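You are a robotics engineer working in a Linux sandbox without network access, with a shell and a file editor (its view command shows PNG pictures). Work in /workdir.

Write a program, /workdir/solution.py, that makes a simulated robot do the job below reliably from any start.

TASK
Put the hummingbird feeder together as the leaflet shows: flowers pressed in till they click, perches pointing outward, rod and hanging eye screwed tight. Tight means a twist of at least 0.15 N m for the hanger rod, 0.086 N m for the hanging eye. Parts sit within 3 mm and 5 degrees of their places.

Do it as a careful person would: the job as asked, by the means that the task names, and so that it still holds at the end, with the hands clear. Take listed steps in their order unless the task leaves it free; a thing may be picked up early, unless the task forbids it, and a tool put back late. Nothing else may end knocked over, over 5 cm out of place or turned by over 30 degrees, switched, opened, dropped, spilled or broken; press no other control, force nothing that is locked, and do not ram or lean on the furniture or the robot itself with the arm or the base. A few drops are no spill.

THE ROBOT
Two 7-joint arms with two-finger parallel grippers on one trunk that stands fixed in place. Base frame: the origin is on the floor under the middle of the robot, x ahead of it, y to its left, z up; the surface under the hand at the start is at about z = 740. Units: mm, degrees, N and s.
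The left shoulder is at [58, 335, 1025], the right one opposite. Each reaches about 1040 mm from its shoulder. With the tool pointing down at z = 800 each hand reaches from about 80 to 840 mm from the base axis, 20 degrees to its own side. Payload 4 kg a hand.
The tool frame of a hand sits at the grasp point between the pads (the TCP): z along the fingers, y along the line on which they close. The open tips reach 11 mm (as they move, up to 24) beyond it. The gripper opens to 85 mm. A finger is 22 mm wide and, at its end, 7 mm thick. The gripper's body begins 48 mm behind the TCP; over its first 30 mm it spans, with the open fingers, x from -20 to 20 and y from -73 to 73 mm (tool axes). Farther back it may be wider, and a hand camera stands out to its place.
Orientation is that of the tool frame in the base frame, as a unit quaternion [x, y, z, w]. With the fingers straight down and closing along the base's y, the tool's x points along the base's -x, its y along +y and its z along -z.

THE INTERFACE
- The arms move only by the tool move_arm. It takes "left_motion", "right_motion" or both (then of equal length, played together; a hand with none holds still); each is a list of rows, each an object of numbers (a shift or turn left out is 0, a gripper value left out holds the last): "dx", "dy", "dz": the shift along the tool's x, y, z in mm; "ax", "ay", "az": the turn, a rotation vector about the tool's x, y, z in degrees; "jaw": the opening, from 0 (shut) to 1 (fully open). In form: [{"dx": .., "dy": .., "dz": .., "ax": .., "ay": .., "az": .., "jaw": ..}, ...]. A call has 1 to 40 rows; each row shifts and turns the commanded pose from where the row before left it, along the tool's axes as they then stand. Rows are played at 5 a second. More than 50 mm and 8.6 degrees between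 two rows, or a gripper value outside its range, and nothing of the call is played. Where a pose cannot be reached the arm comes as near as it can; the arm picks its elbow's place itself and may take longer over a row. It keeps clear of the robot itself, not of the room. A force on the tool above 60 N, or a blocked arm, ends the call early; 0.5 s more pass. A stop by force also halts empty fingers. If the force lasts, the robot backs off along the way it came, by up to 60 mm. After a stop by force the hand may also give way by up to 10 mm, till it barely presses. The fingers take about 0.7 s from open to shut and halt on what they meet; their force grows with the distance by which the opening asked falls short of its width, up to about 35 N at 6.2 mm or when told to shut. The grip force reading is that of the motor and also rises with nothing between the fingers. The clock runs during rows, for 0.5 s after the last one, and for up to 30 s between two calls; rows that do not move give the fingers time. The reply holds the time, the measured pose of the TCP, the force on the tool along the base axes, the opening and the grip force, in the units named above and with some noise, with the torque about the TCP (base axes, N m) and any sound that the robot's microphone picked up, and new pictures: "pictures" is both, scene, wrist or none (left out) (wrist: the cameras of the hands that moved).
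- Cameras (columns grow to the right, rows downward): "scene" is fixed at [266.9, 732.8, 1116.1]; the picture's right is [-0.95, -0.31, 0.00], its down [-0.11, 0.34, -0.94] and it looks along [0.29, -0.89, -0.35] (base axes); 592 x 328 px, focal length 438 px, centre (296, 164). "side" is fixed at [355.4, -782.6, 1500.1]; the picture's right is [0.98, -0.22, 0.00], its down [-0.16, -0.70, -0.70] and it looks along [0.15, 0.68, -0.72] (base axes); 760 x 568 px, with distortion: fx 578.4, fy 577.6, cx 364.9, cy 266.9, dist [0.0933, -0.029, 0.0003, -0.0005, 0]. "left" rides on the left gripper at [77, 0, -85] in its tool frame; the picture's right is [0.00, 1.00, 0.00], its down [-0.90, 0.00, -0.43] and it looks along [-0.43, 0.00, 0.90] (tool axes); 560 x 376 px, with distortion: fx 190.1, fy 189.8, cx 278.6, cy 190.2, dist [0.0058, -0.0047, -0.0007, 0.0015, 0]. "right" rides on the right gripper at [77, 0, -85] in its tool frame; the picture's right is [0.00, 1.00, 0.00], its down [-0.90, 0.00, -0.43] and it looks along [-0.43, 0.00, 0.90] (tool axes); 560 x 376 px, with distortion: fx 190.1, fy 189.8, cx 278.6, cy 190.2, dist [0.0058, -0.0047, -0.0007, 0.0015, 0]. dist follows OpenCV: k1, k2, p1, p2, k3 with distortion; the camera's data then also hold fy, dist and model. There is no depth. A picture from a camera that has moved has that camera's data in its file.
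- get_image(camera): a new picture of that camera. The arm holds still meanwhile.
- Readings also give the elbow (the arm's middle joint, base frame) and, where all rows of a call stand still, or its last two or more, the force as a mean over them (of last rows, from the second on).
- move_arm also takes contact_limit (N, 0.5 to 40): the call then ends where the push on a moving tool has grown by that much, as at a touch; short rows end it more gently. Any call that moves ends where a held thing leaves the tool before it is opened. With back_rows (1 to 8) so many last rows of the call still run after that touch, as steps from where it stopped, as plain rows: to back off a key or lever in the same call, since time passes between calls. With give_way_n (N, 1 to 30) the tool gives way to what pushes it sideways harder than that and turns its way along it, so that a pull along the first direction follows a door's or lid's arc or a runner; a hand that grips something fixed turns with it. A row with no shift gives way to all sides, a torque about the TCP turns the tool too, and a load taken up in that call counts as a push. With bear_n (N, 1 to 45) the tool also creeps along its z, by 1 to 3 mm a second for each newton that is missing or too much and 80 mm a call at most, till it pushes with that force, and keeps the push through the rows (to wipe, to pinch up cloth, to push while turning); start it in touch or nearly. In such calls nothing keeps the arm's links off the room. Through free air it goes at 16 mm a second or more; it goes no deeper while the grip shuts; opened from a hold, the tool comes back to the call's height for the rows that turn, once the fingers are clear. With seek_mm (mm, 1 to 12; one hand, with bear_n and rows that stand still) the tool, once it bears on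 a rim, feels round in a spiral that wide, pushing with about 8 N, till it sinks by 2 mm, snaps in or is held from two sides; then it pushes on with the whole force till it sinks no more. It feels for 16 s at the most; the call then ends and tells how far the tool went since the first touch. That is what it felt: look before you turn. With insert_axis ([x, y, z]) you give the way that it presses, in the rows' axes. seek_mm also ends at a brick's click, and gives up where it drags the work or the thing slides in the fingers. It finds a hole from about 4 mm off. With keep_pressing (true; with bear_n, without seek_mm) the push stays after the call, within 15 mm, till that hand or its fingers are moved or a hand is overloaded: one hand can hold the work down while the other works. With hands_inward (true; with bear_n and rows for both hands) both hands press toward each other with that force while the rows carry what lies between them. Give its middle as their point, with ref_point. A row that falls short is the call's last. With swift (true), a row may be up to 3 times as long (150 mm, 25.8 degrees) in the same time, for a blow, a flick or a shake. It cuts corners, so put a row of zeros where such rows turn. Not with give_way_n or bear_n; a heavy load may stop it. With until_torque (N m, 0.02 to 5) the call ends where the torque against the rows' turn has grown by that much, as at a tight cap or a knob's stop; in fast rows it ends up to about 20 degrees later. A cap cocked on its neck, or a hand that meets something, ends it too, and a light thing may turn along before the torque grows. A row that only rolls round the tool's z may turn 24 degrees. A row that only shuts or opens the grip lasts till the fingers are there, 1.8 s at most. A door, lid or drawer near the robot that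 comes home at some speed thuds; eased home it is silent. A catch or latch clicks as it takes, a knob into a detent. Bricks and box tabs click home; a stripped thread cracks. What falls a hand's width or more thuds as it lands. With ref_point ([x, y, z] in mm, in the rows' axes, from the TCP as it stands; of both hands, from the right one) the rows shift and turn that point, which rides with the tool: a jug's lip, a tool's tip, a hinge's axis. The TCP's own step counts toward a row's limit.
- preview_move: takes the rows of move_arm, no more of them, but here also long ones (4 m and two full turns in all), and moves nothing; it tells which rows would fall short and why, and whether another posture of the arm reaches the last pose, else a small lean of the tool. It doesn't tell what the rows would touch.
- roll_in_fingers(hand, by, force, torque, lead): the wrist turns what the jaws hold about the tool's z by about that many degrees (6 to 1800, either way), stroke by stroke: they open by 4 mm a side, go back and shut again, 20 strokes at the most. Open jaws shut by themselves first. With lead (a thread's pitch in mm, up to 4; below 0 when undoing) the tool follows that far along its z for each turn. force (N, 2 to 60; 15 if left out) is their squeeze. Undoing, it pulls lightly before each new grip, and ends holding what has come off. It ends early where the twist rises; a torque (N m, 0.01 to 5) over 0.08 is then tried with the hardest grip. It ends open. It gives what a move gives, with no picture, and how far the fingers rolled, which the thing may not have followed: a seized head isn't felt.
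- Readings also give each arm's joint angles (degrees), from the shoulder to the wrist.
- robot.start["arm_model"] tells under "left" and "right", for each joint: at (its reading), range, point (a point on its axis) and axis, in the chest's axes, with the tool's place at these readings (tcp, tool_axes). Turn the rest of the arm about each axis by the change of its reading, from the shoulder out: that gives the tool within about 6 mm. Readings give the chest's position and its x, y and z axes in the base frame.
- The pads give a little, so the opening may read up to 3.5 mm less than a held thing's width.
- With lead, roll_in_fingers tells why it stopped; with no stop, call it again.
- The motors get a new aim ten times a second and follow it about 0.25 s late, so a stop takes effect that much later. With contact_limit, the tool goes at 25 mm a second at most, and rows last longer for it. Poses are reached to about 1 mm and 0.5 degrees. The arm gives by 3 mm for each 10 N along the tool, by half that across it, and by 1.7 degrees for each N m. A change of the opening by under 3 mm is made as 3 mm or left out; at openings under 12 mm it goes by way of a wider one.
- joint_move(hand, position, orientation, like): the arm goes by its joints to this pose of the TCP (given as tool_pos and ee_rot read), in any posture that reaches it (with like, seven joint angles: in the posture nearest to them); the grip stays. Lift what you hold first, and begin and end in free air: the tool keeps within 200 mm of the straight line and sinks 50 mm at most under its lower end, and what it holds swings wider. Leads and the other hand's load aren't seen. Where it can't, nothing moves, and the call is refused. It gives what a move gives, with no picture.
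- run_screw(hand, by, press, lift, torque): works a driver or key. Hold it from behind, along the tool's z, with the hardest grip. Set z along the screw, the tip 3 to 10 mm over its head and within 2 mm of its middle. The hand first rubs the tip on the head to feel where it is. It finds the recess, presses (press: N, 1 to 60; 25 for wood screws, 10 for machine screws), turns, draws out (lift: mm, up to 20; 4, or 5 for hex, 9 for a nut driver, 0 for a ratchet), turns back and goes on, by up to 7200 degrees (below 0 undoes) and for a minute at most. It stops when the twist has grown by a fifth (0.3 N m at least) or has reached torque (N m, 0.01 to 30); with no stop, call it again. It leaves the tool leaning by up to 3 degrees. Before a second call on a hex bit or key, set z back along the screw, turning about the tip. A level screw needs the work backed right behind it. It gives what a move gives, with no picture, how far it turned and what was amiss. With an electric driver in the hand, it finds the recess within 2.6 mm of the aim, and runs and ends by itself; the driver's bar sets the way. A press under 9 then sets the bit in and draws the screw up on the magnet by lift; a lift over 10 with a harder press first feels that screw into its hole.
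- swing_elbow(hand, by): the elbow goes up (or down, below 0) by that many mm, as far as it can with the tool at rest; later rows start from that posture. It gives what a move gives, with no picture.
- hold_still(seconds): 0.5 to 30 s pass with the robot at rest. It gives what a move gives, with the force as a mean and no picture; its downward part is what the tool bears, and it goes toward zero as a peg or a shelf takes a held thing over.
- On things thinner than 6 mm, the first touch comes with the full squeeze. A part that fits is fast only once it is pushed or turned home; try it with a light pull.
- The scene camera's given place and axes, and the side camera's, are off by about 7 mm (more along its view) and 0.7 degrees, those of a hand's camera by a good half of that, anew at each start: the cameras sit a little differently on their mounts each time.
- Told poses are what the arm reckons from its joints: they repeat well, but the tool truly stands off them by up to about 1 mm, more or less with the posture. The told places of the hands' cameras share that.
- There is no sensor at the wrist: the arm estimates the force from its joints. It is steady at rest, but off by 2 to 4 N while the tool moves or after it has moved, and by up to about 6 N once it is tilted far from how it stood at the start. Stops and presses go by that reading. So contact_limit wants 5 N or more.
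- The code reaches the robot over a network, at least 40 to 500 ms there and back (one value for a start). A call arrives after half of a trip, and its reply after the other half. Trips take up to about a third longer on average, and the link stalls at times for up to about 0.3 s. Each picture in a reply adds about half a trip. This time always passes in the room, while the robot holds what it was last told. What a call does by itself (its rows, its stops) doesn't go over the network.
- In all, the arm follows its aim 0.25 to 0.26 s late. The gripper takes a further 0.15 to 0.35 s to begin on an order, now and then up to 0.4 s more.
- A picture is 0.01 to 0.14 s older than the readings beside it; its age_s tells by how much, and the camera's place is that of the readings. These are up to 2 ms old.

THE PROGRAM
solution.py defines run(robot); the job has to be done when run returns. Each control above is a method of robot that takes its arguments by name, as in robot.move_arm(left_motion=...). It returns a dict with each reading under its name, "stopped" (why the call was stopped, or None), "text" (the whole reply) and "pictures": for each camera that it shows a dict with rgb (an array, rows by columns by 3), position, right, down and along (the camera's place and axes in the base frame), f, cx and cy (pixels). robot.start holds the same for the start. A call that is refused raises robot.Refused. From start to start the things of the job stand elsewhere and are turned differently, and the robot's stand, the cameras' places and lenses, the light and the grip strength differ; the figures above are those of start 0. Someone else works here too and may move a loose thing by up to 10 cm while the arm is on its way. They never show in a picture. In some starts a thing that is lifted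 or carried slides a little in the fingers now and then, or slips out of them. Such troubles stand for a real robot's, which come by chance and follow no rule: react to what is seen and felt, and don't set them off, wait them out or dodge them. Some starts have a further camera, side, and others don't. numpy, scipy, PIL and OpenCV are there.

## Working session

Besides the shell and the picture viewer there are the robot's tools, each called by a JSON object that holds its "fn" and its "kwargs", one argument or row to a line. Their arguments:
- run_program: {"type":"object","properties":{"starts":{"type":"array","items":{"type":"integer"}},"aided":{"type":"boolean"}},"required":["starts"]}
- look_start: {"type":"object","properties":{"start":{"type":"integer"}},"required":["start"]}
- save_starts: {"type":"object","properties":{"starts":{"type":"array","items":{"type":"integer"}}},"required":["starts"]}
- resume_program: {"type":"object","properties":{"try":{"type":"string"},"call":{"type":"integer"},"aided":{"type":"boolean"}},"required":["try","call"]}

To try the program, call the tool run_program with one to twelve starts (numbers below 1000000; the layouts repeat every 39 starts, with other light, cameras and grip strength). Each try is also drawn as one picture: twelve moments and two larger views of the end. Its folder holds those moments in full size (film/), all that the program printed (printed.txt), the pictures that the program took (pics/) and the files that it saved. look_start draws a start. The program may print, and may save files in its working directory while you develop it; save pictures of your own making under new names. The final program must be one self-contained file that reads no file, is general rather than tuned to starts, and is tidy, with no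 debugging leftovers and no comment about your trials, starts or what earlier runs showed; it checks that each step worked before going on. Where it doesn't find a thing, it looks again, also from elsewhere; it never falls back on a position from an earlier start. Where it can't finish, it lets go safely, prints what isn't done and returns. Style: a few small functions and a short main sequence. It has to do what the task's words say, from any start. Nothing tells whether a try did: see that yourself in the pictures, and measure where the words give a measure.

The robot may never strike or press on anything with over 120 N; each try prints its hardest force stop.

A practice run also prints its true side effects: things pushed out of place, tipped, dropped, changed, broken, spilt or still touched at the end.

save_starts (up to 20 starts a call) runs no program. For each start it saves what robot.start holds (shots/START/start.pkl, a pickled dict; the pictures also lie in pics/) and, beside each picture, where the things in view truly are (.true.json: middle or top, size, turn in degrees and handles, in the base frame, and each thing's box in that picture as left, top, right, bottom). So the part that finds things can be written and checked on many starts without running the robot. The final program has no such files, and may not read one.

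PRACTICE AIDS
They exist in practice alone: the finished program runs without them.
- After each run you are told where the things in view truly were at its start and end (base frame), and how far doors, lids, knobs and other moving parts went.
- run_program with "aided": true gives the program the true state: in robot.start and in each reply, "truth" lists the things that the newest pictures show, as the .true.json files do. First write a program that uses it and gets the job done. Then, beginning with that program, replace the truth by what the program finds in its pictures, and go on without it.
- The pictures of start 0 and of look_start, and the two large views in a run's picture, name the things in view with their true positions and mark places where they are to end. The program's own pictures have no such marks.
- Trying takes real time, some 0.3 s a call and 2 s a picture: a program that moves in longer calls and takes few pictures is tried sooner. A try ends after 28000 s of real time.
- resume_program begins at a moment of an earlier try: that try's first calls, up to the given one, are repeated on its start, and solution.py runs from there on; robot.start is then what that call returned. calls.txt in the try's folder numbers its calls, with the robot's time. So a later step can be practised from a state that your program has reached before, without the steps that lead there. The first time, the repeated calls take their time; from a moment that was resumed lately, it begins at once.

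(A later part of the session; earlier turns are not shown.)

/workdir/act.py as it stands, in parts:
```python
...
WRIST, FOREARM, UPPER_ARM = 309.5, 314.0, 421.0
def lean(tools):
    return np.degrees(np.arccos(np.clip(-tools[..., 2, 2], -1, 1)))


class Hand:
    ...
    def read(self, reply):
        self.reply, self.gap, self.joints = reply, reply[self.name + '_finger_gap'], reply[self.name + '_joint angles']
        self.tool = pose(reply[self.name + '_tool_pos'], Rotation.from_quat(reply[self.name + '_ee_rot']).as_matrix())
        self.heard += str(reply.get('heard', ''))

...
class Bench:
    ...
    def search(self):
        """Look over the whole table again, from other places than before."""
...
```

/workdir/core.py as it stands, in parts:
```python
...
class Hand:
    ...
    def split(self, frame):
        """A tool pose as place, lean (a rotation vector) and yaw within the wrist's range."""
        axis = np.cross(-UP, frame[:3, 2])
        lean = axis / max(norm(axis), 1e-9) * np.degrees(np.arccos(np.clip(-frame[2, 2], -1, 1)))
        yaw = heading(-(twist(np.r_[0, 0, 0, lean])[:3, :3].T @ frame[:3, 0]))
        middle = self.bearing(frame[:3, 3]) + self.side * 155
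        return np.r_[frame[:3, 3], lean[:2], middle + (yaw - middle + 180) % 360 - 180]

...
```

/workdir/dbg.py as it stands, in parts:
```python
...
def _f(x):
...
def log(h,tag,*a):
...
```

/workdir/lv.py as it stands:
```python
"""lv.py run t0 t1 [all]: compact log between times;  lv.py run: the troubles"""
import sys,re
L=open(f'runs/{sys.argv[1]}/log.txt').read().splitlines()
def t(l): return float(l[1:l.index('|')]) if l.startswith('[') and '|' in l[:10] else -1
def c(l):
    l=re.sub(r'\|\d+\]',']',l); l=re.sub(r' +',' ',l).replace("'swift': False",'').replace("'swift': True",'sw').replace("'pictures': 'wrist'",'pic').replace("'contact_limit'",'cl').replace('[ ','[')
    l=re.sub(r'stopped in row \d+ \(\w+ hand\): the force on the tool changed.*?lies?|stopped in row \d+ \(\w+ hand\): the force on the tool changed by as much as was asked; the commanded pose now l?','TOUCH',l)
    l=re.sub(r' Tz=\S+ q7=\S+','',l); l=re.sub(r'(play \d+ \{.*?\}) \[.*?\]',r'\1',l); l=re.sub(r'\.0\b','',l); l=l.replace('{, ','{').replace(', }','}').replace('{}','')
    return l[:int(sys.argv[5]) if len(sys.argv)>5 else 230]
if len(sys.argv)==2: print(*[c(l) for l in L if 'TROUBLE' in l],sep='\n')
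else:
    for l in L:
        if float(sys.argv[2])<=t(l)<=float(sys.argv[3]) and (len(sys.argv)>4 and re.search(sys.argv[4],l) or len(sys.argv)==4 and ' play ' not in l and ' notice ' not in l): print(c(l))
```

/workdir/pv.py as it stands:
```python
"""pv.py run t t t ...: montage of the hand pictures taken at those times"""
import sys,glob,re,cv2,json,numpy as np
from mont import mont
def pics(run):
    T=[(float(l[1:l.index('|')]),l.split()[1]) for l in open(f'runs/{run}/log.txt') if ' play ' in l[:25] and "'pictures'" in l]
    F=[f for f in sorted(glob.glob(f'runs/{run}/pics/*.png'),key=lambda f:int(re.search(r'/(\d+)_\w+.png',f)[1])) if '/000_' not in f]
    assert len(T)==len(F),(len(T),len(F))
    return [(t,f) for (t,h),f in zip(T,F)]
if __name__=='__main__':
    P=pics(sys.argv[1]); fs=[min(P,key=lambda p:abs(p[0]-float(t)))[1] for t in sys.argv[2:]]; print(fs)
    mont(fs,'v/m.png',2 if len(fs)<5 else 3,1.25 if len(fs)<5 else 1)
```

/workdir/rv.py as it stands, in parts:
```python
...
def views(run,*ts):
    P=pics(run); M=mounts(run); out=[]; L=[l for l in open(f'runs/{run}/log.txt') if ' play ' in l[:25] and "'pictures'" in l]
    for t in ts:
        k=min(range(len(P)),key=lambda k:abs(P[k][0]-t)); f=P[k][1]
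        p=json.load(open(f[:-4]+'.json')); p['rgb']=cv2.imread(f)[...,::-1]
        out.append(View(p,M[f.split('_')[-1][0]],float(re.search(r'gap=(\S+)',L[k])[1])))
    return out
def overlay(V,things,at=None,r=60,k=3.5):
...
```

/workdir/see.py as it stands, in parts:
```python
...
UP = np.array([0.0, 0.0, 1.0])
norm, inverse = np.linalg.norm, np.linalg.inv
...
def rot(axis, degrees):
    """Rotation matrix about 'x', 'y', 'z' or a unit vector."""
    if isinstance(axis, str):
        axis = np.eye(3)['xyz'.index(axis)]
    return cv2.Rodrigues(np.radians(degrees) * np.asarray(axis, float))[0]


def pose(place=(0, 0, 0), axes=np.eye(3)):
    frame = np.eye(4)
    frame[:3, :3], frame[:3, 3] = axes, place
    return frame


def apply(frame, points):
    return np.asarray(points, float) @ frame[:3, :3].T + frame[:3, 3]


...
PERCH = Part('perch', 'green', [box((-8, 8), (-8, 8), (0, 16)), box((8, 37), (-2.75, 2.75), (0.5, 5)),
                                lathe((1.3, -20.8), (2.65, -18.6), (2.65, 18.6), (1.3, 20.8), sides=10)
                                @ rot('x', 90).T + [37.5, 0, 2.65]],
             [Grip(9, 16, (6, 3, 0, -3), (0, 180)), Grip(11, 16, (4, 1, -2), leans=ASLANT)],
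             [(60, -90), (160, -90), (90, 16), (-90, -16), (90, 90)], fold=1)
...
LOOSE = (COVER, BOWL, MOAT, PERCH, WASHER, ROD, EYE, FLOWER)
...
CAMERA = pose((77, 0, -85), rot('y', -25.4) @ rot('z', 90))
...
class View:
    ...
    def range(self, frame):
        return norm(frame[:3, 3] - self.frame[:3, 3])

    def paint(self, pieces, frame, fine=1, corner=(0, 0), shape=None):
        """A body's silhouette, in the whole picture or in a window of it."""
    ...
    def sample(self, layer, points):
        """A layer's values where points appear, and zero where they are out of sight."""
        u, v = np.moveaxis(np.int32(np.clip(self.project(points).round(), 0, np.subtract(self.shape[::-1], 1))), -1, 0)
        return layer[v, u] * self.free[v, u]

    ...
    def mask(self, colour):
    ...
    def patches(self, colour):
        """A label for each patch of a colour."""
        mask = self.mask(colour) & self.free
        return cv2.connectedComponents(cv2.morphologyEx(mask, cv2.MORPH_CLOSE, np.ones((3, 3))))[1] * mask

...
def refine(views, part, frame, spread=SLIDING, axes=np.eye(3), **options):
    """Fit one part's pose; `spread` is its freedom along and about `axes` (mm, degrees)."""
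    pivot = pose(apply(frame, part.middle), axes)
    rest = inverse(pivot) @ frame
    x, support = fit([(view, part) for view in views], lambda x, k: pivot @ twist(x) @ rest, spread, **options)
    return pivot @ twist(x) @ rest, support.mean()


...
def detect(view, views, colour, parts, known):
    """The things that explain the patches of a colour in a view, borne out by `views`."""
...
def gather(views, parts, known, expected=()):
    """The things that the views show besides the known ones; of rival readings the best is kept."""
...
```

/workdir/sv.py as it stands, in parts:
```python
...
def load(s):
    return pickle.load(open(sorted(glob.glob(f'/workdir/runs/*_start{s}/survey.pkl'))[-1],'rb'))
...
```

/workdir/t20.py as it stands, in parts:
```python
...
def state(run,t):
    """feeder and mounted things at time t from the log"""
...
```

```bash
cd /workdir && cat > t23.py <<'E'
"""nominal wrist angles against the true ones, at leaning looks"""
from rv import *
import glob
def nominal(sh,T):
    arm=T[:3,3]-WRIST*T[:3,2]-sh; span=norm(arm)
    pitch=np.arcsin(arm[2]/span)-np.arccos(np.clip((span**2+FOREARM**2-UPPER_ARM**2)/(2*FOREARM*span),-1,1))
    h=np.r_[arm[:2]/norm(arm[:2]),0]; f=h*np.cos(pitch)+UP*np.sin(pitch); n=np.cross(UP,h); z=T[:3,2]
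    w=np.cross(f,z); w/=norm(w)
    return np.degrees([np.arctan2(w@np.cross(f,n),w@n),np.arccos(f@z),np.arctan2(w@T[:3,0],w@T[:3,1])])
for run in sorted(glob.glob('runs/02[57]_*')):
    run=run[5:]; L=open(f'runs/{run}/log.txt').read().splitlines(); P=pics(run); k=-1
    for i,l in enumerate(L):
        if ' play ' in l[:25] and "'pictures'" in l:
            k+=1; p=json.load(open(P[k][1][:-4]+'.json')); T=pose(p['position'],np.array([p[a] for a in('right','down','along')]).T)@inverse(CAMERA)
            nx=[m for m in L[i+1:i+6] if ' joints ' in m[:25] and m.split('|')[0]==l.split('|')[0]]
            if lean(T)>42 and nx:
                q=np.array(re.search(r'joints \[(.*?)\]',nx[0])[1].split(';'),float); side=1 if l.split()[1]=='l' else -1
                print(run,P[k][0],l.split()[1],'lean',round(lean(T)),re.search(r'roll=\S+',l)[0],'nominal',nominal(np.array([58,335*side,1025]),T).round(),'true',q[4:].round(),'q3',q[2].round(),'ez',nx[0].split()[-1],'REACH' if 'reach' in l else '')
E
python t23.py | awk '{k=$1" "$5" "$6} k!=p {print} {p=k}' | head -70
```

```text
025_start21 325.6 r lean 50 roll=201 nominal [-156.   42.   -4.] true [-31. -48.  20.] q3 -17.0 ez 1294.00] 
025_start21 365.9 r lean 50 roll=260 nominal [-62.  58. -62.] true [  23.   44. -100.] q3 36.0 ez 1158.80] 
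025_start21 411.3 l lean 50 roll=100 nominal [-89.  49. -17.] true [70. 20. 26.] q3 -70.0 ez 1089.00] 
025_start21 439.0 l lean 60 roll=81 nominal [-81.  60.  -2.] true [32. 19. 77.] q3 -64.0 ez 1057.00] 
025_start21 472.6 l lean 50 roll=150 nominal [-152.   54.    3.] true [-140.   70.  159.] q3 32.0 ez 1263.90] 
025_start21 504.0 l lean 60 roll=281 nominal [76. 61.  5.] true [  60.   35. -163.] q3 32.0 ez 1230.90] 
025_start21 951.3 l lean 45 roll=143 nominal [-69.  27. -85.] true [-96.  45. 101.] q3 31.0 ez 1192.00] 
025_start23 315.2 r lean 60 roll=84 nominal [72. 65. 27.] true [-51.  47. 142.] q3 -27.0 ez 1208.10] 
025_start25 718.5 l lean 55 roll=97 nominal [-61.  68. -68.] true [-2. 57. 92.] q3 -53.0 ez 1062.00] 
025_start27 269.4 r lean 50 roll=84 nominal [79. 51.  6.] true [-16.  13. 117.] q3 -51.0 ez 1196.20] 
025_start27 298.0 r lean 60 roll=62 nominal [65. 58. -5.] true [28. 30. 92.] q3 -61.0 ez 1067.10] 
025_start28 363.9 l lean 60 roll=109 nominal [-100.   56.  -17.] true [34.  6. 60.] q3 -64.0 ez 1070.90] 
025_start29 270.6 l lean 50 roll=279 nominal [52. 73. 55.] true [-18.  61. -87.] q3 67.0 ez 1088.10] 
025_start29 301.7 r lean 60 roll=67 nominal [67. 60.  1.] true [-37.  35. 152.] q3 -36.0 ez 1195.90] 
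025_start32 269.1 l lean 60 roll=70 nominal [-71.  60.   1.] true [44. 30. 69.] q3 -71.0 ez 1031.90] 
025_start32 299.7 l lean 60 roll=73 nominal [-60.  72. -31.] true [27. 54. 88.] q3 -75.0 ez 1012.10] 
025_start32 519.3 r lean 60 roll=54 nominal [50. 67. 11.] true [ 10.  48. 111.] q3 -57.0 ez 1113.00] 
025_start32 555.2 l lean 50 roll=87 nominal [-56.  67. -56.] true [50. 64. 66.] q3 -92.0 ez 999.90] 
025_start32 952.9 r lean 55 roll=300 nominal [-58.  57.  -3.] true [-22.  33. -93.] q3 62.0 ez 1121.10] 
027_start41 782.4 l lean 45 roll=122 nominal [-99.  37. -29.] true [-14.  -1.  84.] q3 -48.0 ez 1221.10] 
027_start52 712.5 r lean 45 roll=142 nominal [142.  45.  -0.] true [ 11. -34.  39.] q3 -34.0 ez 1286.90] 
027_start54 694.4 l lean 55 roll=210 nominal [136.  35.  21.] true [-35. -28.   1.] q3 17.0 ez 1239.30] 
027_start72 243.4 r lean 60 roll=68 nominal [73. 57. -8.] true [-53.  32. 169.] q3 -31.0 ez 1206.00] 
027_start72 297.4 r lean 60 roll=67 nominal [70. 58. -6.] true [-53.  37. 169.] q3 -27.0 ez 1219.10] 
027_start72 349.8 r lean 60 roll=66 nominal [67. 59. -3.] true [-52.  40. 168.] q3 -24.0 ez 1223.90] 
027_start72 504.3 r lean 60 roll=64 nominal [64. 60. -1.] true [-50.  44. 167.] q3 -22.0 ez 1227.10] 
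027_start73 1047.0 r lean 55 roll=76 nominal [56. 74. 45.] true [  5.  59. 101.] q3 -58.0 ez 1087.00] 
027_start75 847.5 l lean 55 roll=72 nominal [-59.  64. -24.] true [-66.  73. 162.] q3 13.0 ez 1244.00] 
027_start76 820.2 r lean 55 roll=158 nominal [147.  34.  15.] true [-19. -28.  75.] q3 -53.0 ez 1143.10] 
```

```bash
cd /workdir && python lv.py 027_start72 525 625 'notice' 900 | tr ';' '\n' | grep -E 'flower|notice' | cut -c1-120; echo; for s in 73 74 75 76 66 57; do echo == $s; python lv.py 027_start$s; done; python lv.py 027_start74 30 75 'plan|TROU|cl|play 1 |notice|site' 220 | cut -c1-220 | head -20; python lv.py 027_start66 30 75 'plan|TROU|cl|play 1 |site' 220 | head
```

```text
[530.7] r notice [moat[355.8 288.2 770.8] y115 t169 s0.78
[571.4] r notice [moat[356.4 289.6 740. ] y-1 t0 s1.00
 flower[403.9 280.1 742.1] y169 t48 s0.60
[619.9] r notice [moat[356.4 289.6 740. ] y-1 t0 s1.00
 flower[403.9 280.1 742.1] y169 t48 s0.60

== 73
[410.6] l TROUBLE found no way to take the perch
[497.5] r TROUBLE the feeder is not where it stood
[601.4] r TROUBLE found no way to take the perch
[686.1] r TROUBLE the fingers missed the perch
== 74
[89.4] r TROUBLE the fingers missed the bowl
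== 75
[140.6] r TROUBLE the fingers missed the flower
[759.1] l TROUBLE the moat did not go in
== 76
[350] r TROUBLE the feeder is not where it stood
[390.4] r TROUBLE a part slipped out of the fingers
== 66
[89.3] r TROUBLE the fingers missed the bowl
== 57
[265.3] r TROUBLE a part slipped out of the fingers
[48.3] r notice [cover[571.8 244.8 739.5] y17 t0 s1.01; moat[774.6 303.1 740. ] y5 t0 s0.95; bowl[543.7 -47.6 740. ] y-1 t0 s0.91; perch[567.5 88.8 740. ] y-96 t0 s0.87; perch[589.6 -432.4 740. ] y-35 t0 s0.85; perch[728
[48.3] r site [543.73 -47.57 740. ] 94.54 [390. 170. 740.] 134.67
[48.3] r plan cost 2.6 right bowl[543.7 -47.6 740. ] y-1 t0 s0.91 w7.4 hc0 lean 0 roll 112 -> [390. 170. 740.] t0 ground MID [544. -48. 778.] TRUTH [([544, -48, 778], -85, 0)]
[45.5] r site [629.63 8.51 740. ] 67.49 [340. 120. 740.] 124.66
[45.5] r plan cost 2.9 right bowl[629.6 8.5 740. ] y1 t0 s0.96 w7.4 hc0 lean 0 roll 110 -> [340. 120. 740.] t0 ground MID [630. 9. 778.] TRUTH [([629, 8, 778], 116, 0)]
```

```bash
cd /workdir && python lv.py 027_start74 48 120 'plan|TROU|play|notice' 330 | cut -c1-330 | head -24; echo; python lv.py 027_start66 46 92 'plan|TROU|play' 220 | head -12
```

```text
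[48.3] r play 8 {sw, pic} p=[380. -480.3 990.1] roll=110 gap=85.2 F=[-1.2, 0.7, -0.9] 
[48.3] r notice [cover[571.8 244.8 739.5] y17 t0 s1.01; moat[774.6 303.1 740. ] y5 t0 s0.95; bowl[543.7 -47.6 740. ] y-1 t0 s0.91; perch[567.5 88.8 740. ] y-96 t0 s0.87; perch[589.6 -432.4 740. ] y-35 t0 s0.85; perch[728.2 -367.4 740. ] y108 t0 s0.87; perch[428. 18.1 740. ] y-138 t0 s0.79; washer[564.1 450.7 740. ] y2 t0 s0.85; 
[48.3] r plan cost 2.6 right bowl[543.7 -47.6 740. ] y-1 t0 s0.91 w7.4 hc0 lean 0 roll 112 -> [390. 170. 740.] t0 ground MID [544. -48. 778.] TRUTH [([544, -48, 778], -85, 0)]
[80.7] r play 8 {sw, pic} p=[480. -121. 945.6] roll=103 gap=19.2 F=[-1.5, 0.1, -0.3] 
[82.5] r play 4 {sw, pic} p=[552.5 -103.4 935.2] roll=107 gap=19.2 F=[0.2, -0.1, -0.4] 
[82.5] r notice [cover[571.8 244.8 739.5] y17 t0 s1.01; moat[774.6 303.1 740. ] y5 t0 s0.95; perch[567.5 88.8 740. ] y-96 t0 s0.87; perch[589.6 -432.4 740. ] y-35 t0 s0.85; perch[728.2 -367.4 740. ] y108 t0 s0.87; washer[564.1 450.7 740. ] y2 t0 s0.85; flower[374.6 -186.1 740. ] y6 t0 s0.87; flower[606.6 -334.8 740. ] y5 t0 s0.8
[82.5] r plan cost 0.9 right bowl[543.7 -47.5 740. ] y-1 t0 s0.93 w7.4 hc0 lean 0 roll 111 -> [390. 170. 740.] t0 ground MID [544. -47. 778.] TRUTH [([544, -48, 778], -85, 0)]
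[85.4] r play 6 {sw} p=[543.6 -47.7 845.4] roll=112 gap=19.2 F=[-0.9, -0.7, -1.1] 
[88.2] r play 3 {cl: 6} p=[543.5 -47.6 805.3] roll=111 gap=19.2 F=[0.6, -0.8, -1.3] 
[89.4] r play 1  p=[543.5 -47.6 805.4] roll=111 gap=0 F=[0.6, -0.8, -1.2] 
[89.4] r TROUBLE the fingers missed the bowl
[90.7] r play 1  p=[543.5 -47.6 805.4] roll=111 gap=12 F=[0.6, -0.8, -1.2] 
[93.2] r play 8 {sw, pic} p=[586.8 -72.6 940.5] roll=57 gap=84.8 F=[-1.9, -0.6, -0.6] 
[95.9] r play 9 {sw, pic} p=[510.9 -84.7 940.7] roll=160 gap=85.2 F=[-0.5, -0.4, 1.1] 
[95.9] r notice [cover[571.8 244.8 739.5] y17 t0 s1.01; moat[774.6 303.1 740. ] y5 t0 s0.95; perch[589.6 -432.4 740. ] y-35 t0 s0.85; perch[728.2 -367.4 740. ] y108 t0 s0.87; washer[564.1 450.7 740. ] y2 t0 s0.85; flower[374.6 -186.1 740. ] y6 t0 s0.87; flower[606.6 -334.8 740. ] y5 t0 s0.85; rod[546.8 397.9 740. ] y-2 t0 s0.69;
[95.9] r plan cost 1 right bowl[610.6 -59.7 740. ] y0 t0 s0.95 w7.4 hc0 lean 0 roll 157 -> [390. 170. 740.] t0 ground MID [611. -60. 778.] TRUTH [([611, -60, 778], -83, 0)]
[98.9] r play 3 {sw, pic} p=[513. -54.9 945.7] roll=159 gap=18.8 F=[-0.6, -0.6, 0.7] 
[100.7] r play 4 {sw, pic} p=[574.8 -102.4 935.7] roll=154 gap=18.8 F=[-0.7, 0.8, 1] 
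[100.7] r notice [cover[571.8 244.8 739.5] y17 t0 s1.01; moat[774.6 303.1 740. ] y5 t0 s0.95; perch[589.6 -432.4 740. ] y-35 t0 s0.85; perch[728.2 -367.4 740. ] y108 t0 s0.87; washer[564.1 450.7 740. ] y2 t0 s0.85; flower[374.6 -186.1 740. ] y6 t0 s0.87; flower[606.6 -334.8 740. ] y5 t0 s0.85; rod[546.8 397.9 740. ] y-2 t0 s0.69
[100.7] r plan cost 0.9 right bowl[610.9 -59.7 740. ] y-1 t0 s0.93 w7.4 hc0 lean 0 roll 158 -> [390. 170. 740.] t0 ground MID [611. -60. 778.] TRUTH [([611, -60, 778], -83, 0)]
[103.9] r play 6 {sw} p=[611. -60. 845.7] roll=157 gap=18.8 F=[0.7, 0.6, -1.1] 
[106.6] r play 3 {cl: 6} p=[611. -60.2 805.8] roll=157 gap=18.8 F=[-0.4, 0.6, -0.4] 
[107.9] r play 1  p=[611.2 -60.4 806.1] roll=158 gap=8 F=[-0.6, -0.5, -0.7] 
[111.5] r play 14  p=[389.8 169.9 815.3] roll=157 gap=8 F=[-2.8, 0.3, -1.7] TRUTH [([390, 170, 787], -52, 0)]

[78.2] r play 9 {sw, pic} p=[566.9 -66.2 944.4] roll=103 gap=19.2 F=[-0.5, 0.8, -2.7] 
[80.1] r play 4 {sw, pic} p=[639.9 -46.8 934.4] roll=105 gap=19.2 F=[-1.1, -1.7, -1.1] 
[80.1] r plan cost 0.9 right bowl[630. 7.8 740. ] y0 t0 s0.96 w7.4 hc0 lean 0 roll 101 -> [340. 120. 740.] t0 ground MID [630. 8. 778.] TRUTH [([629, 8, 778], 116, 0)]
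[85.1] r play 6 {sw} p=[630. 7.4 844.5] roll=101 gap=19.2 F=[-0.8, 1.1, -1.3] 
[87.9] r play 3 {cl: 6} p=[629.9 7.5 805.4] roll=101 gap=19.2 F=[-2.4, 1.2, 1] 
[89.3] r play 1  p=[629.9 7.6 805.5] roll=100 gap=0 F=[-1.8, -0.5, 0.6] 
[89.3] r TROUBLE the fingers missed the bowl
[90.7] r play 1  p=[629.9 7.6 805.5] roll=100 gap=12.2 F=[-1.9, -0.5, 0.8] 
```

```bash
cd /workdir && python lv.py 027_start73 270 700 'plan|TROU|move|site|refit|find|insert' 230 | cut -c1-230 | head -50; python lv.py 027_start73 330 700 'notice' 1200 | tr ';' '\n' | grep -E 'perch|notice' | cut -c1-100 | head -40
```

```text
[273.4] r refit [0.59 0.31 0. 0. 0. 0.08] 0.99 [403.33 173.16] 38.89 TRUE cover [403, 173, 783] y39 t0 perch [0] 
[275.1] r inserted perch 0.70 [0. 0. 0.]
[278.1] r refit [-0.52 -0.3 0. 0. 0. -0.33] 1.00 [403.11 172.59] 38.55 TRUE cover [403, 173, 783] y39 t0 perch [0] 
[278.1] r plan cost 9.7 right perch[626.2 -234.3 740. ] y-38 t0 s0.81 w16 hc0 lean 0 roll 228 -> [457. 105. 780.] t0 seat MID [626. -234. 748.] TRUTH [([639, -245, 748], -38, 0)]
[283.1] r plan cost 7.7 right perch[626.6 -235. 740. ] y-38 t0 s0.75 w16 hc0 lean 0 roll 228 -> [457. 105. 780.] t0 seat MID [627. -235. 748.] TRUTH [([639, -245, 748], -38, 0)]
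[293.2] r refit [0.03 -0.22 0. 0. 0. 0.26] 1.00 [403.27 172.44] 38.81 TRUE cover [403, 173, 783] y39 t0 perch [0, 0] 
[297.1] r refit [0.47 -0.17 0. 0. 0. -0.18] 1.00 [403.74 172.6 ] 38.63 TRUE cover [403, 173, 783] y39 t0 perch [0, 0] 
[298.8] r inserted perch 0.30 [0. 0. 0.]
[301.8] r refit [-0.4 0.11 0. 0. 0. 0.07] 1.00 [403.36 172.43] 38.70 TRUE cover [404, 173, 783] y39 t0 perch [0, 0] 
[301.8] r plan cost 10.4 right perch[726.4 -192.2 740. ] y-22 t0 s0.81 w16 hc0 lean 0 roll 214 -> [349. 240. 780.] t0 seat MID [726. -192. 748.] TRUTH [([742, -198, 748], -22, 0)]
[306.5] r plan cost 8.1 right perch[726.9 -192. 740. ] y-22 t0 s0.67 w16 hc0 lean 0 roll 214 -> [349. 240. 780.] t0 seat MID [727. -192. 748.] TRUTH [([742, -198, 748], -22, 0)]
[319.3] r refit [-0.28 1.04 0. 0. 0. -0.17] 1.00 [402.49 173.07] 38.53 TRUE cover [404, 173, 783] y39 t0 perch [0, 0, -1] 
[323.1] r refit [0.35 -0.12 0. 0. 0. 0.21] 1.00 [402.84 173.2 ] 38.74 TRUE cover [403, 173, 783] y39 t0 perch [0, 0, 0] 
[324.8] r inserted perch 0.50 [0. 0. 0.]
[327.9] r refit [-0.26 -0. 0. 0. 0. 0.18] 0.99 [402.63 173.03] 38.92 TRUE cover [403, 173, 783] y39 t0 perch [0, 0, 0] 
[327.9] r plan cost 12.4 right perch[760.5 -371. 740. ] y-38 t0 s0.54 w16 hc0 lean 10 roll 218 -> [470. 227. 780.] t0 seat MID [760. -371. 748.] TRUTH [([773, -381, 748], -38, 0)]
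[333.8] r plan None
[372.6] r find feeder cover[404.9 172.5 768.5] y39 t0 s0.69 cover[402.6 173. 769. ] y39 t0 s1.00
[372.6] r plan None
[372.6] r site [404.88 172.48 740. ] -1.94 [340. -70. 740.] 134.98
[372.6] r move feeder cost 1.9 left feeder[404.9 172.5 740. ] y39 t0 s1.00 w6 hc0 lean 0 roll 124 -> [340. -70. 740.] t0 ground
[393.8] l refit [-0.43 0.04 0. 0. 0. -0.07] 0.99 [404.51 172.24] 38.54 TRUE cover [403, 173, 783] y39 t0 perch [0, 0, 0] 
[410.6] l find feeder cover[340. -70. 769.] y-10 t0 s0.00 cover[340. -70. 769.] y-10 t0 s1.00
[410.6] l TROUBLE found no way to take the perch
[418.3] l find feeder cover[342.7 -69.6 769. ] y-10 t0 s0.20 cover[340. -70. 769.] y-10 t0 s1.00
[418.3] l plan None
[460.7] r find feeder cover[341.6 -68.4 769. ] y-9 t0 s0.71 cover[340. -70. 769.] y-10 t0 s1.00
[460.7] r plan cost 13.2 right perch[760.6 -371.1 740. ] y-39 t0 s0.92 w16 hc1.3 lean 15 roll 119 -> [425. -85. 780.] t0 seat MID [761. -371. 748.] TRUTH [([773, -381, 748], -38, 0)]
[483.1] r plan cost 11.4 right perch[760.5 -370.5 740. ] y-39 t0 s0.87 w16 hc1.3 lean 15 roll 119 -> [425. -85. 780.] t0 seat MID [761. -370. 748.] TRUTH [([773, -381, 748], -38, 0)]
[493.2] r refit [0.19 0. 0. 0. 0. -0.32] 0.97 [341.74 -68.39] -9.57 TRUE cover [342, -69, 783] y81 t0 perch [0, 0, 0, -1] 
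[497.5] r refit [2. -0.14 0. 0. 0. 0.61] 0.50 [343.69 -68.87] -8.96 TRUE cover [344, -69, 786] y81 t3 perch [1, 1, 0, -1] 
[497.5] r TROUBLE the feeder is not where it stood
[512.1] r find feeder cover[341.9 -68.9 768.5] y81 t0 s0.76 cover[341.7 -68.4 769. ] y-10 t0 s1.00
[512.1] r plan cost 11 right perch[760.5 -370.5 740. ] y-39 t0 s1.00 w16 hc0 lean 0 roll 216 -> [427. -83. 780.] t0 seat MID [761. -370. 748.] TRUTH [([775, -382, 748], -38, 0)]
[518.4] r plan None
[561.6] r find feeder cover[342. -68.2 769. ] y-9 t0 s0.48 cover[341.9 -68.9 769. ] y-9 t0 s1.00
[561.6] r plan None
[561.6] r site [342.03 -68.16 740. ] 2.45 [340. 150. 740.] 135.64
[561.6] r move feeder cost 2.3 right feeder[342. -68.2 740. ] y-9 t0 s1.00 w6 hc0 lean 0 roll 113 -> [340. 150. 740.] t0 ground
[585] r refit [-0.38 -0.52 0. 0. 0. 0.14] 0.92 [341.57 -68.61] -9.33 TRUE cover [342, -69, 783] y81 t0 perch [1, 1, 0] 
[601.4] r find feeder cover[340.2 149.6 769. ] y10 t0 s0.69 cover[340. 150. 769.] y10 t0 s1.00
[601.4] r TROUBLE found no way to take the perch
[610.3] r find feeder cover[340.2 149.6 769. ] y10 t0 s0.00 cover[340.2 149.6 769. ] y10 t0 s1.00
[610.3] r plan None
[656.7] r find feeder cover[341.8 149.4 768.5] y10 t0 s0.71 cover[340.2 149.6 769. ] y10 t0 s1.00
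[656.7] r plan cost 11.1 right perch[762.3 -371.7 740. ] y-39 t0 s0.92 w16 hc0 lean 0 roll 36 -> [425. 165. 780.] t0 seat MID [762. -372. 748.] TRUTH [([775, -382, 748], -38, 0)]
[680.3] r plan cost 8.8 right perch[761.7 -371.3 740. ] y-38 t0 s0.73 w16 hc0 lean 0 roll 35 -> [425. 165. 780.] t0 seat MID [762. -371. 748.] TRUTH [([775, -382, 748], -38, 0)]
[686.1] r TROUBLE the fingers missed the perch
[692.5] r find feeder cover[341.8 149.4 769. ] y10 t0 s0.00 cover[341.8 149.4 769. ] y10 t0 s1.00
[692.5] r plan cost 8.7 right perch[723.6 -301.9 740. ] y-40 t0 s0.65 w16 hc0 lean 0 roll 43 -> [427. 164. 780.] t0 seat MID [724. -302. 748.] TRUTH [([736, -313, 748], -40, 0)]
[333.8] r notice [moat[775.3 160.5 770.8] y-48 t169 s0.78
[372.6] r notice [moat[775. 160.7 740. ] y1 t0 s0.97
[410.6] l notice [moat[775. 160.7 740. ] y1 t0 s0.97
[418.3] l notice [moat[775. 160.7 740. ] y1 t0 s0.97
[460.7] r notice [moat[774.1 160.7 740. ] y4 t0 s1.00
 perch[760.6 -371.1 740. ] y-39 t0 s0.92
[483.1] r notice [moat[774.1 160.7 740. ] y4 t0 s1.00
 perch[760.5 -370.5 740. ] y-39 t0 s0.87] [leaflet[828.9 40.4 740. ] y-1 t0 s1.00
[512.1] r notice [moat[774.1 160.7 740. ] y4 t0 s1.00
 perch[760.5 -370.5 740. ] y-39 t0 s1.00
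[518.4] r notice [moat[774.1 160.7 740. ] y4 t0 s1.00
[561.6] r notice [moat[775.3 160.9 740. ] y1 t0 s0.99
[601.4] r notice [moat[775.3 160.9 740. ] y1 t0 s0.99
[610.3] r notice [moat[775.3 160.9 740. ] y1 t0 s0.99
[656.7] r notice [moat[773.9 160.3 740. ] y-2 t0 s0.90
 perch[762.3 -371.7 740. ] y-39 t0 s0.92
[680.3] r notice [moat[773.9 160.3 740. ] y-2 t0 s0.90
 perch[761.7 -371.3 740. ] y-38 t0 s0.73] [leaflet[828.9 40.4 740. ] y-1 t0 s1.00
[692.5] r notice [moat[773.9 160.3 740. ] y-2 t0 s0.90
 perch[723.6 -301.9 740. ] y-40 t0 s0.65] [leaflet[828.9 40.4 740. ] y-1 t0 s1.00
[699.5] r notice [moat[773.9 160.3 740. ] y-2 t0 s0.90
 perch[723.3 -301.9 740. ] y-40 t0 s0.86] [leaflet[828.9 40.4 740. ] y-1 t0 s1.00
```

```bash
cd /workdir && python lv.py 027_start73 328 520 'pic' 90 | head -40 | awk '{print $1,$2}' | tr '\n' ' '; cat > t24.py <<'E'
from t20 import *
from rv import _f
import sys
run=sys.argv[1]; at=np.array(eval(sys.argv[2]),float); colour=sys.argv[3]; ts=list(map(float,sys.argv[4:]))
V=[v for v in views(run,*ts) if v.sample(v.free,at)]
try: F,K=state(run,ts[-1])
except Exception: K=[]
top=[];bot=[]
T=[t for t in gather(V,[p for p in LOOSE if p.colour==colour],K) if norm(t.middle-at)<60]; print(_f(T))
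for v in V:
    print([_f(t) for t in detect(v,V,colour,LOOSE,K) if norm(t.middle-at)<60])
    top.append(overlay([v],T,at,r=65,k=3)); w=copy(v); w.rgb=v.rgb.copy(); w.rgb[v.patches(colour)>0]=(1.5,0,1.5); bot.append(overlay([w],[],at,r=65,k=3))
cv2.imwrite('v/m.png',np.vstack([np.hstack(top),np.hstack(bot)]))
E
python t24.py 027_start73 760,-371,748 green 331.9 333.8 516.5 518.4
```

```text
[331.7] r [333.8] r [341.2] l [343.8] l [346.3] l [349.2] l [352] l [354.9] l [359] r [361.6] r [364.1] r [366.9] r [369.8] r [372.6] r [393.8] l [407.9] l [410.6] l [415.2] l [418.3] l [426] l [428.5] l [431.1] l [433.8] l [439] l [441.6] l [445.2] r [447.7] r [450.2] r [453] r [458] r [460.7] r [481.4] r [483.1] r [493.2] r [497.5] r [507.4] r [512.1] r [516.7] r [518.4] r []
[]
['perch[ 756.9 -378.1  750. ] y143 t90 s0.13']
['perch[ 767.6 -405.9  773.8] y36 t60 s0.03', 'perch[ 761.2 -371.5  740. ] y-128 t0 s0.11']
['perch[ 766.5 -365.3  750. ] y144 t90 s0.13']
```

View /workdir/v/m.png

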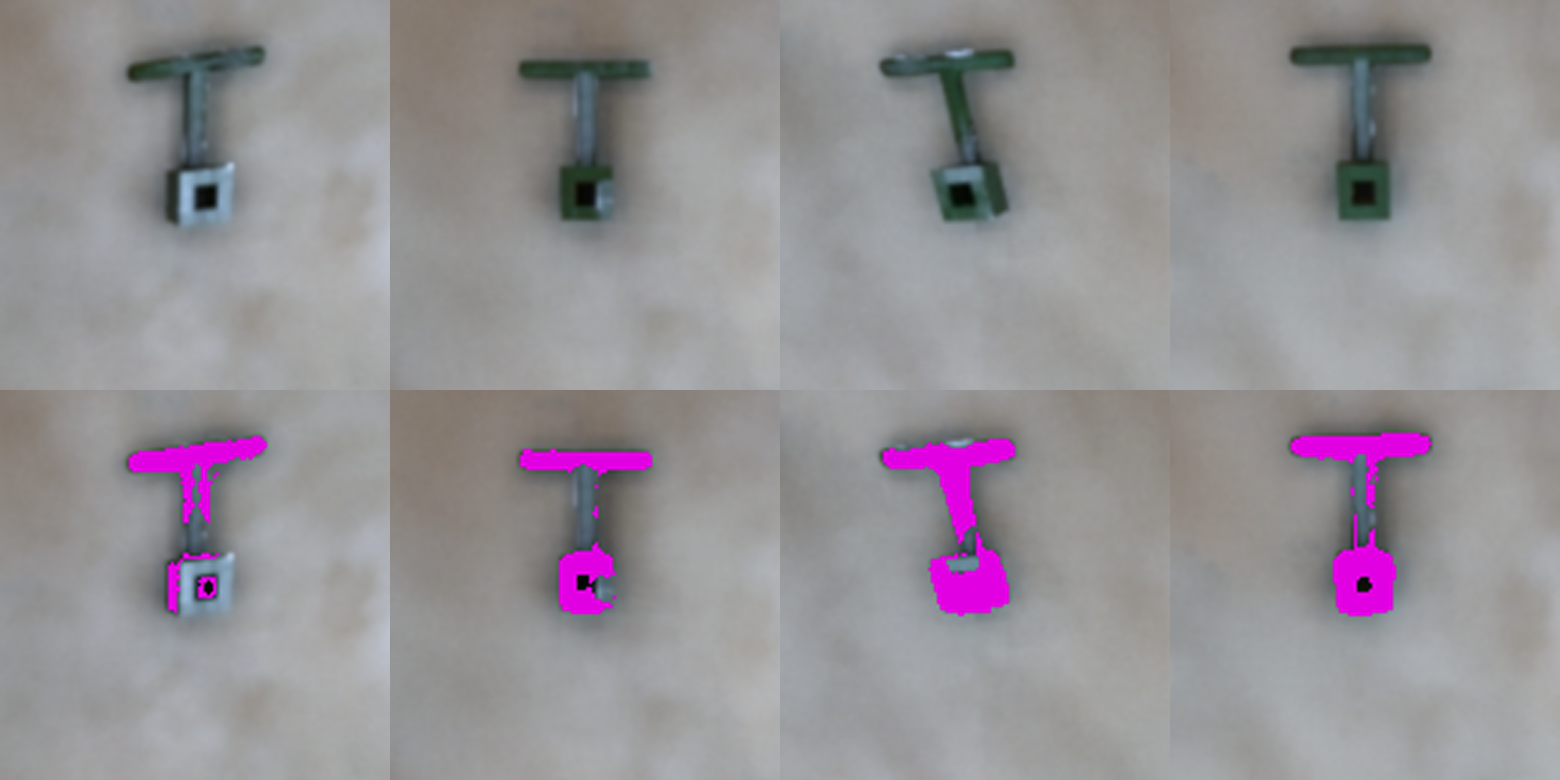

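```bash
cd /workdir && cat > t25.py <<'E'
"""colour statistics on and just beside perches at close looks"""
from t20 import *
import glob
IN=[];OUT=[];ims=[]
for run in sorted(glob.glob('runs/027_*'))+sorted(glob.glob('runs/025_*')):
    run=run[5:]; L=open(f'runs/{run}/log.txt').read().splitlines(); n=0
    for i,l in enumerate(L):
        m=re.search(r'^\[([\d.]+)\|.* plan cost .* perch\[(.*?)\] y(\S+) t0 s(\S+)',l)
        if m and ' notice ' in L[i-1] and float(m[4])<0.86 and n<2:
            v=views(run,float(m[1]))[0]; F=pose(np.array(m[2].split(),float),rot('z',float(m[3])))
            if v.range(F)>230: continue
            n+=1; F=refine([v],PERCH,F)[0]; b=v.paint(PERCH.pieces,F); e=cv2.erode(b,np.ones((3,3)))>0; o=(cv2.dilate(b,np.ones((17,17)))>cv2.dilate(b,np.ones((5,5))))&v.free
            IN.append(np.c_[v.rgb[e],v.mask('green')[e]]); OUT.append(np.c_[v.rgb[o],v.mask('green')[o]])
            ims.append(overlay([v],[],apply(F,(16,0,8)),r=50,k=2))
import pickle; pickle.dump((IN,OUT),open('v/green.pkl','wb'))
ims+=[ims[0]*0]*(-len(ims)%8); cv2.imwrite('v/m.png',np.vstack([np.hstack(ims[i:i+8]) for i in range(0,len(ims),8)]))
for name,f in (('now',lambda x:x[:,3]>0),*((f'B/R>{a} G/R>{b}',lambda x,a=a,b=b:(x[:,3]>0)|(x[:,2]>a*x[:,0])&(x[:,1]>b*x[:,0])) for a,b in((1.1,1.05),(1.13,1.07),(1.16,1.08),(1.2,1.1)))):
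    print(name,'in',np.sort([f(x).mean() for x in IN])[:6].round(2),'out',np.sort([f(x).mean() for x in OUT])[::-1][:8].round(2),np.mean([f(x).mean() for x in OUT]).round(3))
E
python t25.py
```

```text
now in [0.76 0.76 0.82 0.89 0.89 0.9 ] out [0. 0. 0. 0. 0. 0. 0. 0.] 0.0
B/R>1.1 G/R>1.05 in [0.9  0.92 0.94 0.94 0.95 0.95] out [0.09 0.02 0.01 0.   0.   0.   0.   0.  ] 0.007
B/R>1.13 G/R>1.07 in [0.9  0.92 0.94 0.94 0.95 0.95] out [0.02 0.   0.   0.   0.   0.   0.   0.  ] 0.001
B/R>1.16 G/R>1.08 in [0.9  0.92 0.94 0.94 0.95 0.95] out [0. 0. 0. 0. 0. 0. 0. 0.] 0.0
B/R>1.2 G/R>1.1 in [0.9  0.92 0.93 0.94 0.95 0.95] out [0. 0. 0. 0. 0. 0. 0. 0.] 0.0
```

View /workdir/v/m.png

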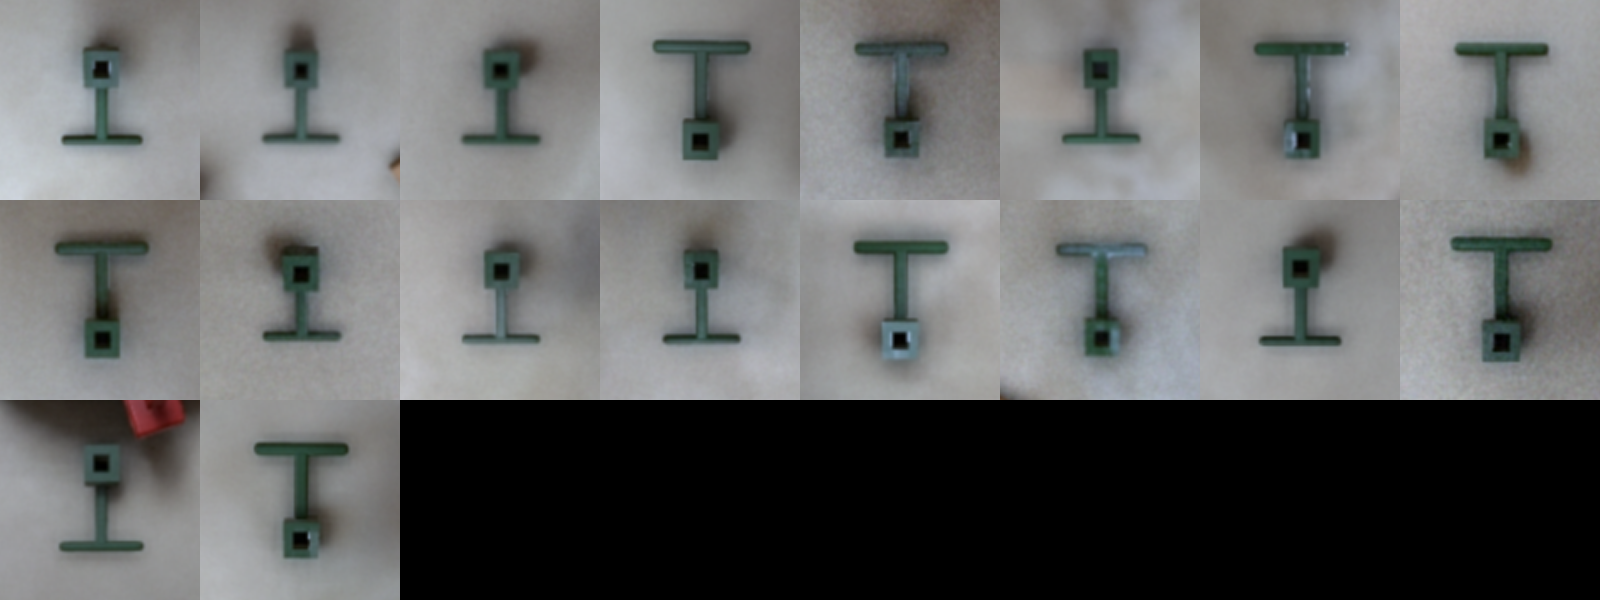

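```bash
cd /workdir && python lv.py 027_start75 640 790 'plan|TROU|refit|insert|held' 200 | cut -c1-230 | head -40; echo; python lv.py 027_start76 325 352 'plan|TROU|refit|insert|held|play' 200 | tail -12; echo; python lv.py 027_start73 483 498 'plan|TROU|refit|insert|held|play' 240; python lv.py 027_start75 120 150 'plan|TROU' 200
```

```text
[648.3] l refit [0.26 0.82 0. 0. 0. 2.85] 1.00 [363.51 -187.12] 8.68 TRUE cover [364, -189, 783] y9 t0 perch [0, 0, 0, 0] rod[363, -189, 872]y-94
[672] l refit [0.84 0.45 0. 0. 0. -2.7 ] 1.00 [364.24 -186.51] 8.98 TRUE cover [364, -188, 783] y9 t0 perch [0, 0, 1, 0] rod[364, -188, 871]y41
[695.9] l refit [0.26 0.47 0. 0. 0. 3. ] 1.00 [364.46 -186.02] 8.98 TRUE cover [365, -188, 783] y9 t0 perch [0, 0, 1, 0] rod[364, -188, 871]y176
[719.7] l refit [0.66 -1.68 0. 0. 0. 1.84] 1.00 [365.87 -187.14] 31.82 TRUE cover [366, -189, 783] y32 t0 perch [1, 2, 3, 2] rod[366, -188, 870]y-45
[736.1] l refit [0.6 -0.41 0. 0. 0. 0.4 ] 0.99 [366.59 -187.2 ] 30.22 TRUE cover [367, -189, 783] y30 t0 perch [2, 3, 3, 2] rod[366, -188, 870]y-60
[737.8] l plan cost 1.6 left moat[599.8 -60.6 740. ] y4 t0 s1.01 w53.8 hc0 lean 0 roll 180 -> [367. -187. 896.] t0 seat MID [600. -61. 755.] TRUTH [([599, -62, 755], 61, 0)]
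[743] l plan cost 0.6 left moat[599. -60.3 740. ] y1 t0 s1.00 w53.8 hc0 lean 0 roll 177 -> [367. -187. 896.] t0 seat MID [599. -60. 755.] TRUTH [([599, -62, 755], 61, 0)]
[754.4] l refit [-0.06 -0.12 0. 0. 0. -0.21] 1.00 [366.6 -187.33] 30.01 TRUE cover [367, -189, 783] y30 t0 perch [2, 3, 3, 2] rod[366, -188, 870]y-60
[754.4] l held moat 0.43 0.46 0.90 0.81 [0.34 0. -3.22 -0. -2.91 0. ] [365.76 -186.65 967.3 ] 0.16
[759.1] l inserted moat -3.40 [0. 0. 0.]
[759.1] l TROUBLE the moat did not go in
[772.7] l plan cost 1.9 left moat[599. -60.3 740. ] y51 t0 s1.00 w53.8 hc0 lean 0 roll 227 -> [366. -187. 896.] t0 seat MID [599. -60. 755.] TRUTH [([599, -61, 755], 64, 0)]
[779.4] l plan cost 0.6 left moat[598.9 -59.2 740. ] y0 t0 s1.01 w53.8 hc0 lean 0 roll 226 -> [366. -187. 896.] t0 seat MID [599. -59. 755.] TRUTH [([599, -61, 755], 64, 0)]

[327.5] r play 5 {sw, pic} p=[341.4 84.5 890.1] roll=245 gap=27.9 F=[-0.9, -0.4, -1.9] 
[327.5] r refit [-0.29 -0.16 0. 0. 0. 0.13] 1.00 [474.21 63.51] -98.68 TRUE cover [475, 63, 783] y81 t0 perch [0, 1, 0] 
[327.5] r plan cost 17.9 right perch[873.9 -520.2 740. ] y-49 t0 s0.74 w16 hc1.5 lean 30 roll 224 -> [560. 50. 780.] t0 seat MID [874. -520. 748.] TRUTH [([885, -532, 748], -49, 0)]
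[335.5] r play 13 {sw, pic} p=[745.2 -506.1 860.4] roll=228 gap=27.9 F=[-0.6, 1.5, -0.2] 
[338] r play 4 {sw, pic} p=[813.6 -449.8 813.1] roll=229 gap=27.9 F=[-2.4, -0.2, -0.9] 
[338] r plan cost 14.3 right perch[874.4 -520.4 740. ] y-49 t0 s0.87 w16 hc1.5 lean 30 roll 224 -> [560. 50. 780.] t0 seat MID [874. -520. 748.] TRUTH [([885, -532, 748], -49, 0)]
[341.1] r play 6 {sw} p=[867.4 -511.8 788.1] roll=224 gap=27.9 F=[-1.3, 0.9, -0.5] 
[343.3] r play 3 {cl: 6} p=[867.5 -511.7 768.5] roll=223 gap=27.9 F=[-1.5, -0.5, -0.8] 
[345] r play 1  p=[867.6 -511.6 768.9] roll=223 gap=16 F=[-1.5, -0.6, -0.7] 
[350] r play 20 {pic} p=[548.5 52.6 848.8] roll=239 gap=16 F=[0.3, 1.7, -1.8] TRUTH [([575, 49, 828], -9, 0)]
[350] r refit [0.37 0.21 0. 0. 0. -0.64] 0.00 [474.36 63.11] -99.31 TRUE cover [475, 63, 783] y81 t0 perch [0, 1, 0, 0] 
[350] r TROUBLE the feeder is not where it stood

[483.1] r play 4 {sw, pic} p=[714.8 -428.8 834.4] roll=114 gap=27.5 F=[0, -0.8, -0.5] 
[483.1] r plan cost 11.4 right perch[760.5 -370.5 740. ] y-39 t0 s0.87 w16 hc1.3 lean 15 roll 119 -> [425. -85. 780.] t0 seat MID [761. -370. 748.] TRUTH [([773, -381, 748], -38, 0)]
[486.4] r play 6 {sw} p=[755. -377.6 787.9] roll=119 gap=27.5 F=[-1, -1, -1.4] 
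[488.2] r play 3 {cl: 6} p=[754.9 -377.3 770.5] roll=119 gap=27.5 F=[-0.7, -0.9, 0.2] 
[489.5] r play 1  p=[755.1 -377.4 770. ] roll=119 gap=16 F=[0, -0.3, -0.1] 
[493.2] r play 15 {pic} p=[424. -93.5 849.9] roll=125 gap=16 F=[-0.9, -1.3, -0.2] TRUTH [([441, -88, 829], -10, 0)]
[493.2] r refit [0.19 0. 0. 0. 0. -0.32] 0.97 [341.74 -68.39] -9.57 TRUE cover [342, -69, 783] y81 t0 perch [0, 0, 0, -1] 
[493.2] r held perch 0.59 0.59 0.89 0.48 [0.35 0. -0.64 0. -1.23 0. ] [425.53 -84.87 827.37] 14.91
[494.9] r play 3  p=[423.4 -94.2 828.2] roll=125 gap=16 F=[-0.6, -0.6, -0.5] TRUTH [([441, -89, 807], -10, 0)]
[496.6] r play 3 {cl: 6} p=[425.9 -94.4 823.3] roll=125 gap=16 F=[-1.4, -1.1, 1.7] TOUCH TRUTH [([443, -89, 802], -10, 0)]
[497.5] r play 1 {pic} p=[425.9 -94.5 823.4] roll=125 gap=16 F=[-1.3, -1, 2.1] TRUTH [([443, -89, 802], -10, 0)]
[497.5] r refit [2. -0.14 0. 0. 0. 0.61] 0.50 [343.69 -68.87] -8.96 TRUE cover [344, -69, 786] y81 t3 perch [1, 1, 0, -1] 
[497.5] r TROUBLE the feeder is not where it stood
[131.2] r plan cost 2.2 right flower[441.3 -321.6 740. ] y-2 t0 s0.90 w25.4 hc0 lean 0 roll 104 -> [407. -182. 782.] t0 seat MID [441. -322. 750.] TRUTH [([441, -322, 750], -139, 0)]
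[140.6] r TROUBLE the fingers missed the flower
[149.7] r plan cost 4 right flower[678.5 -36.2 740. ] y-4 t0 s0.94 w25.4 hc0 lean 0 roll 150 -> [406. -182. 782.] t0 seat MID [679. -36. 750.] TRUTH [([678, -38, 750], 43, 0)]
```

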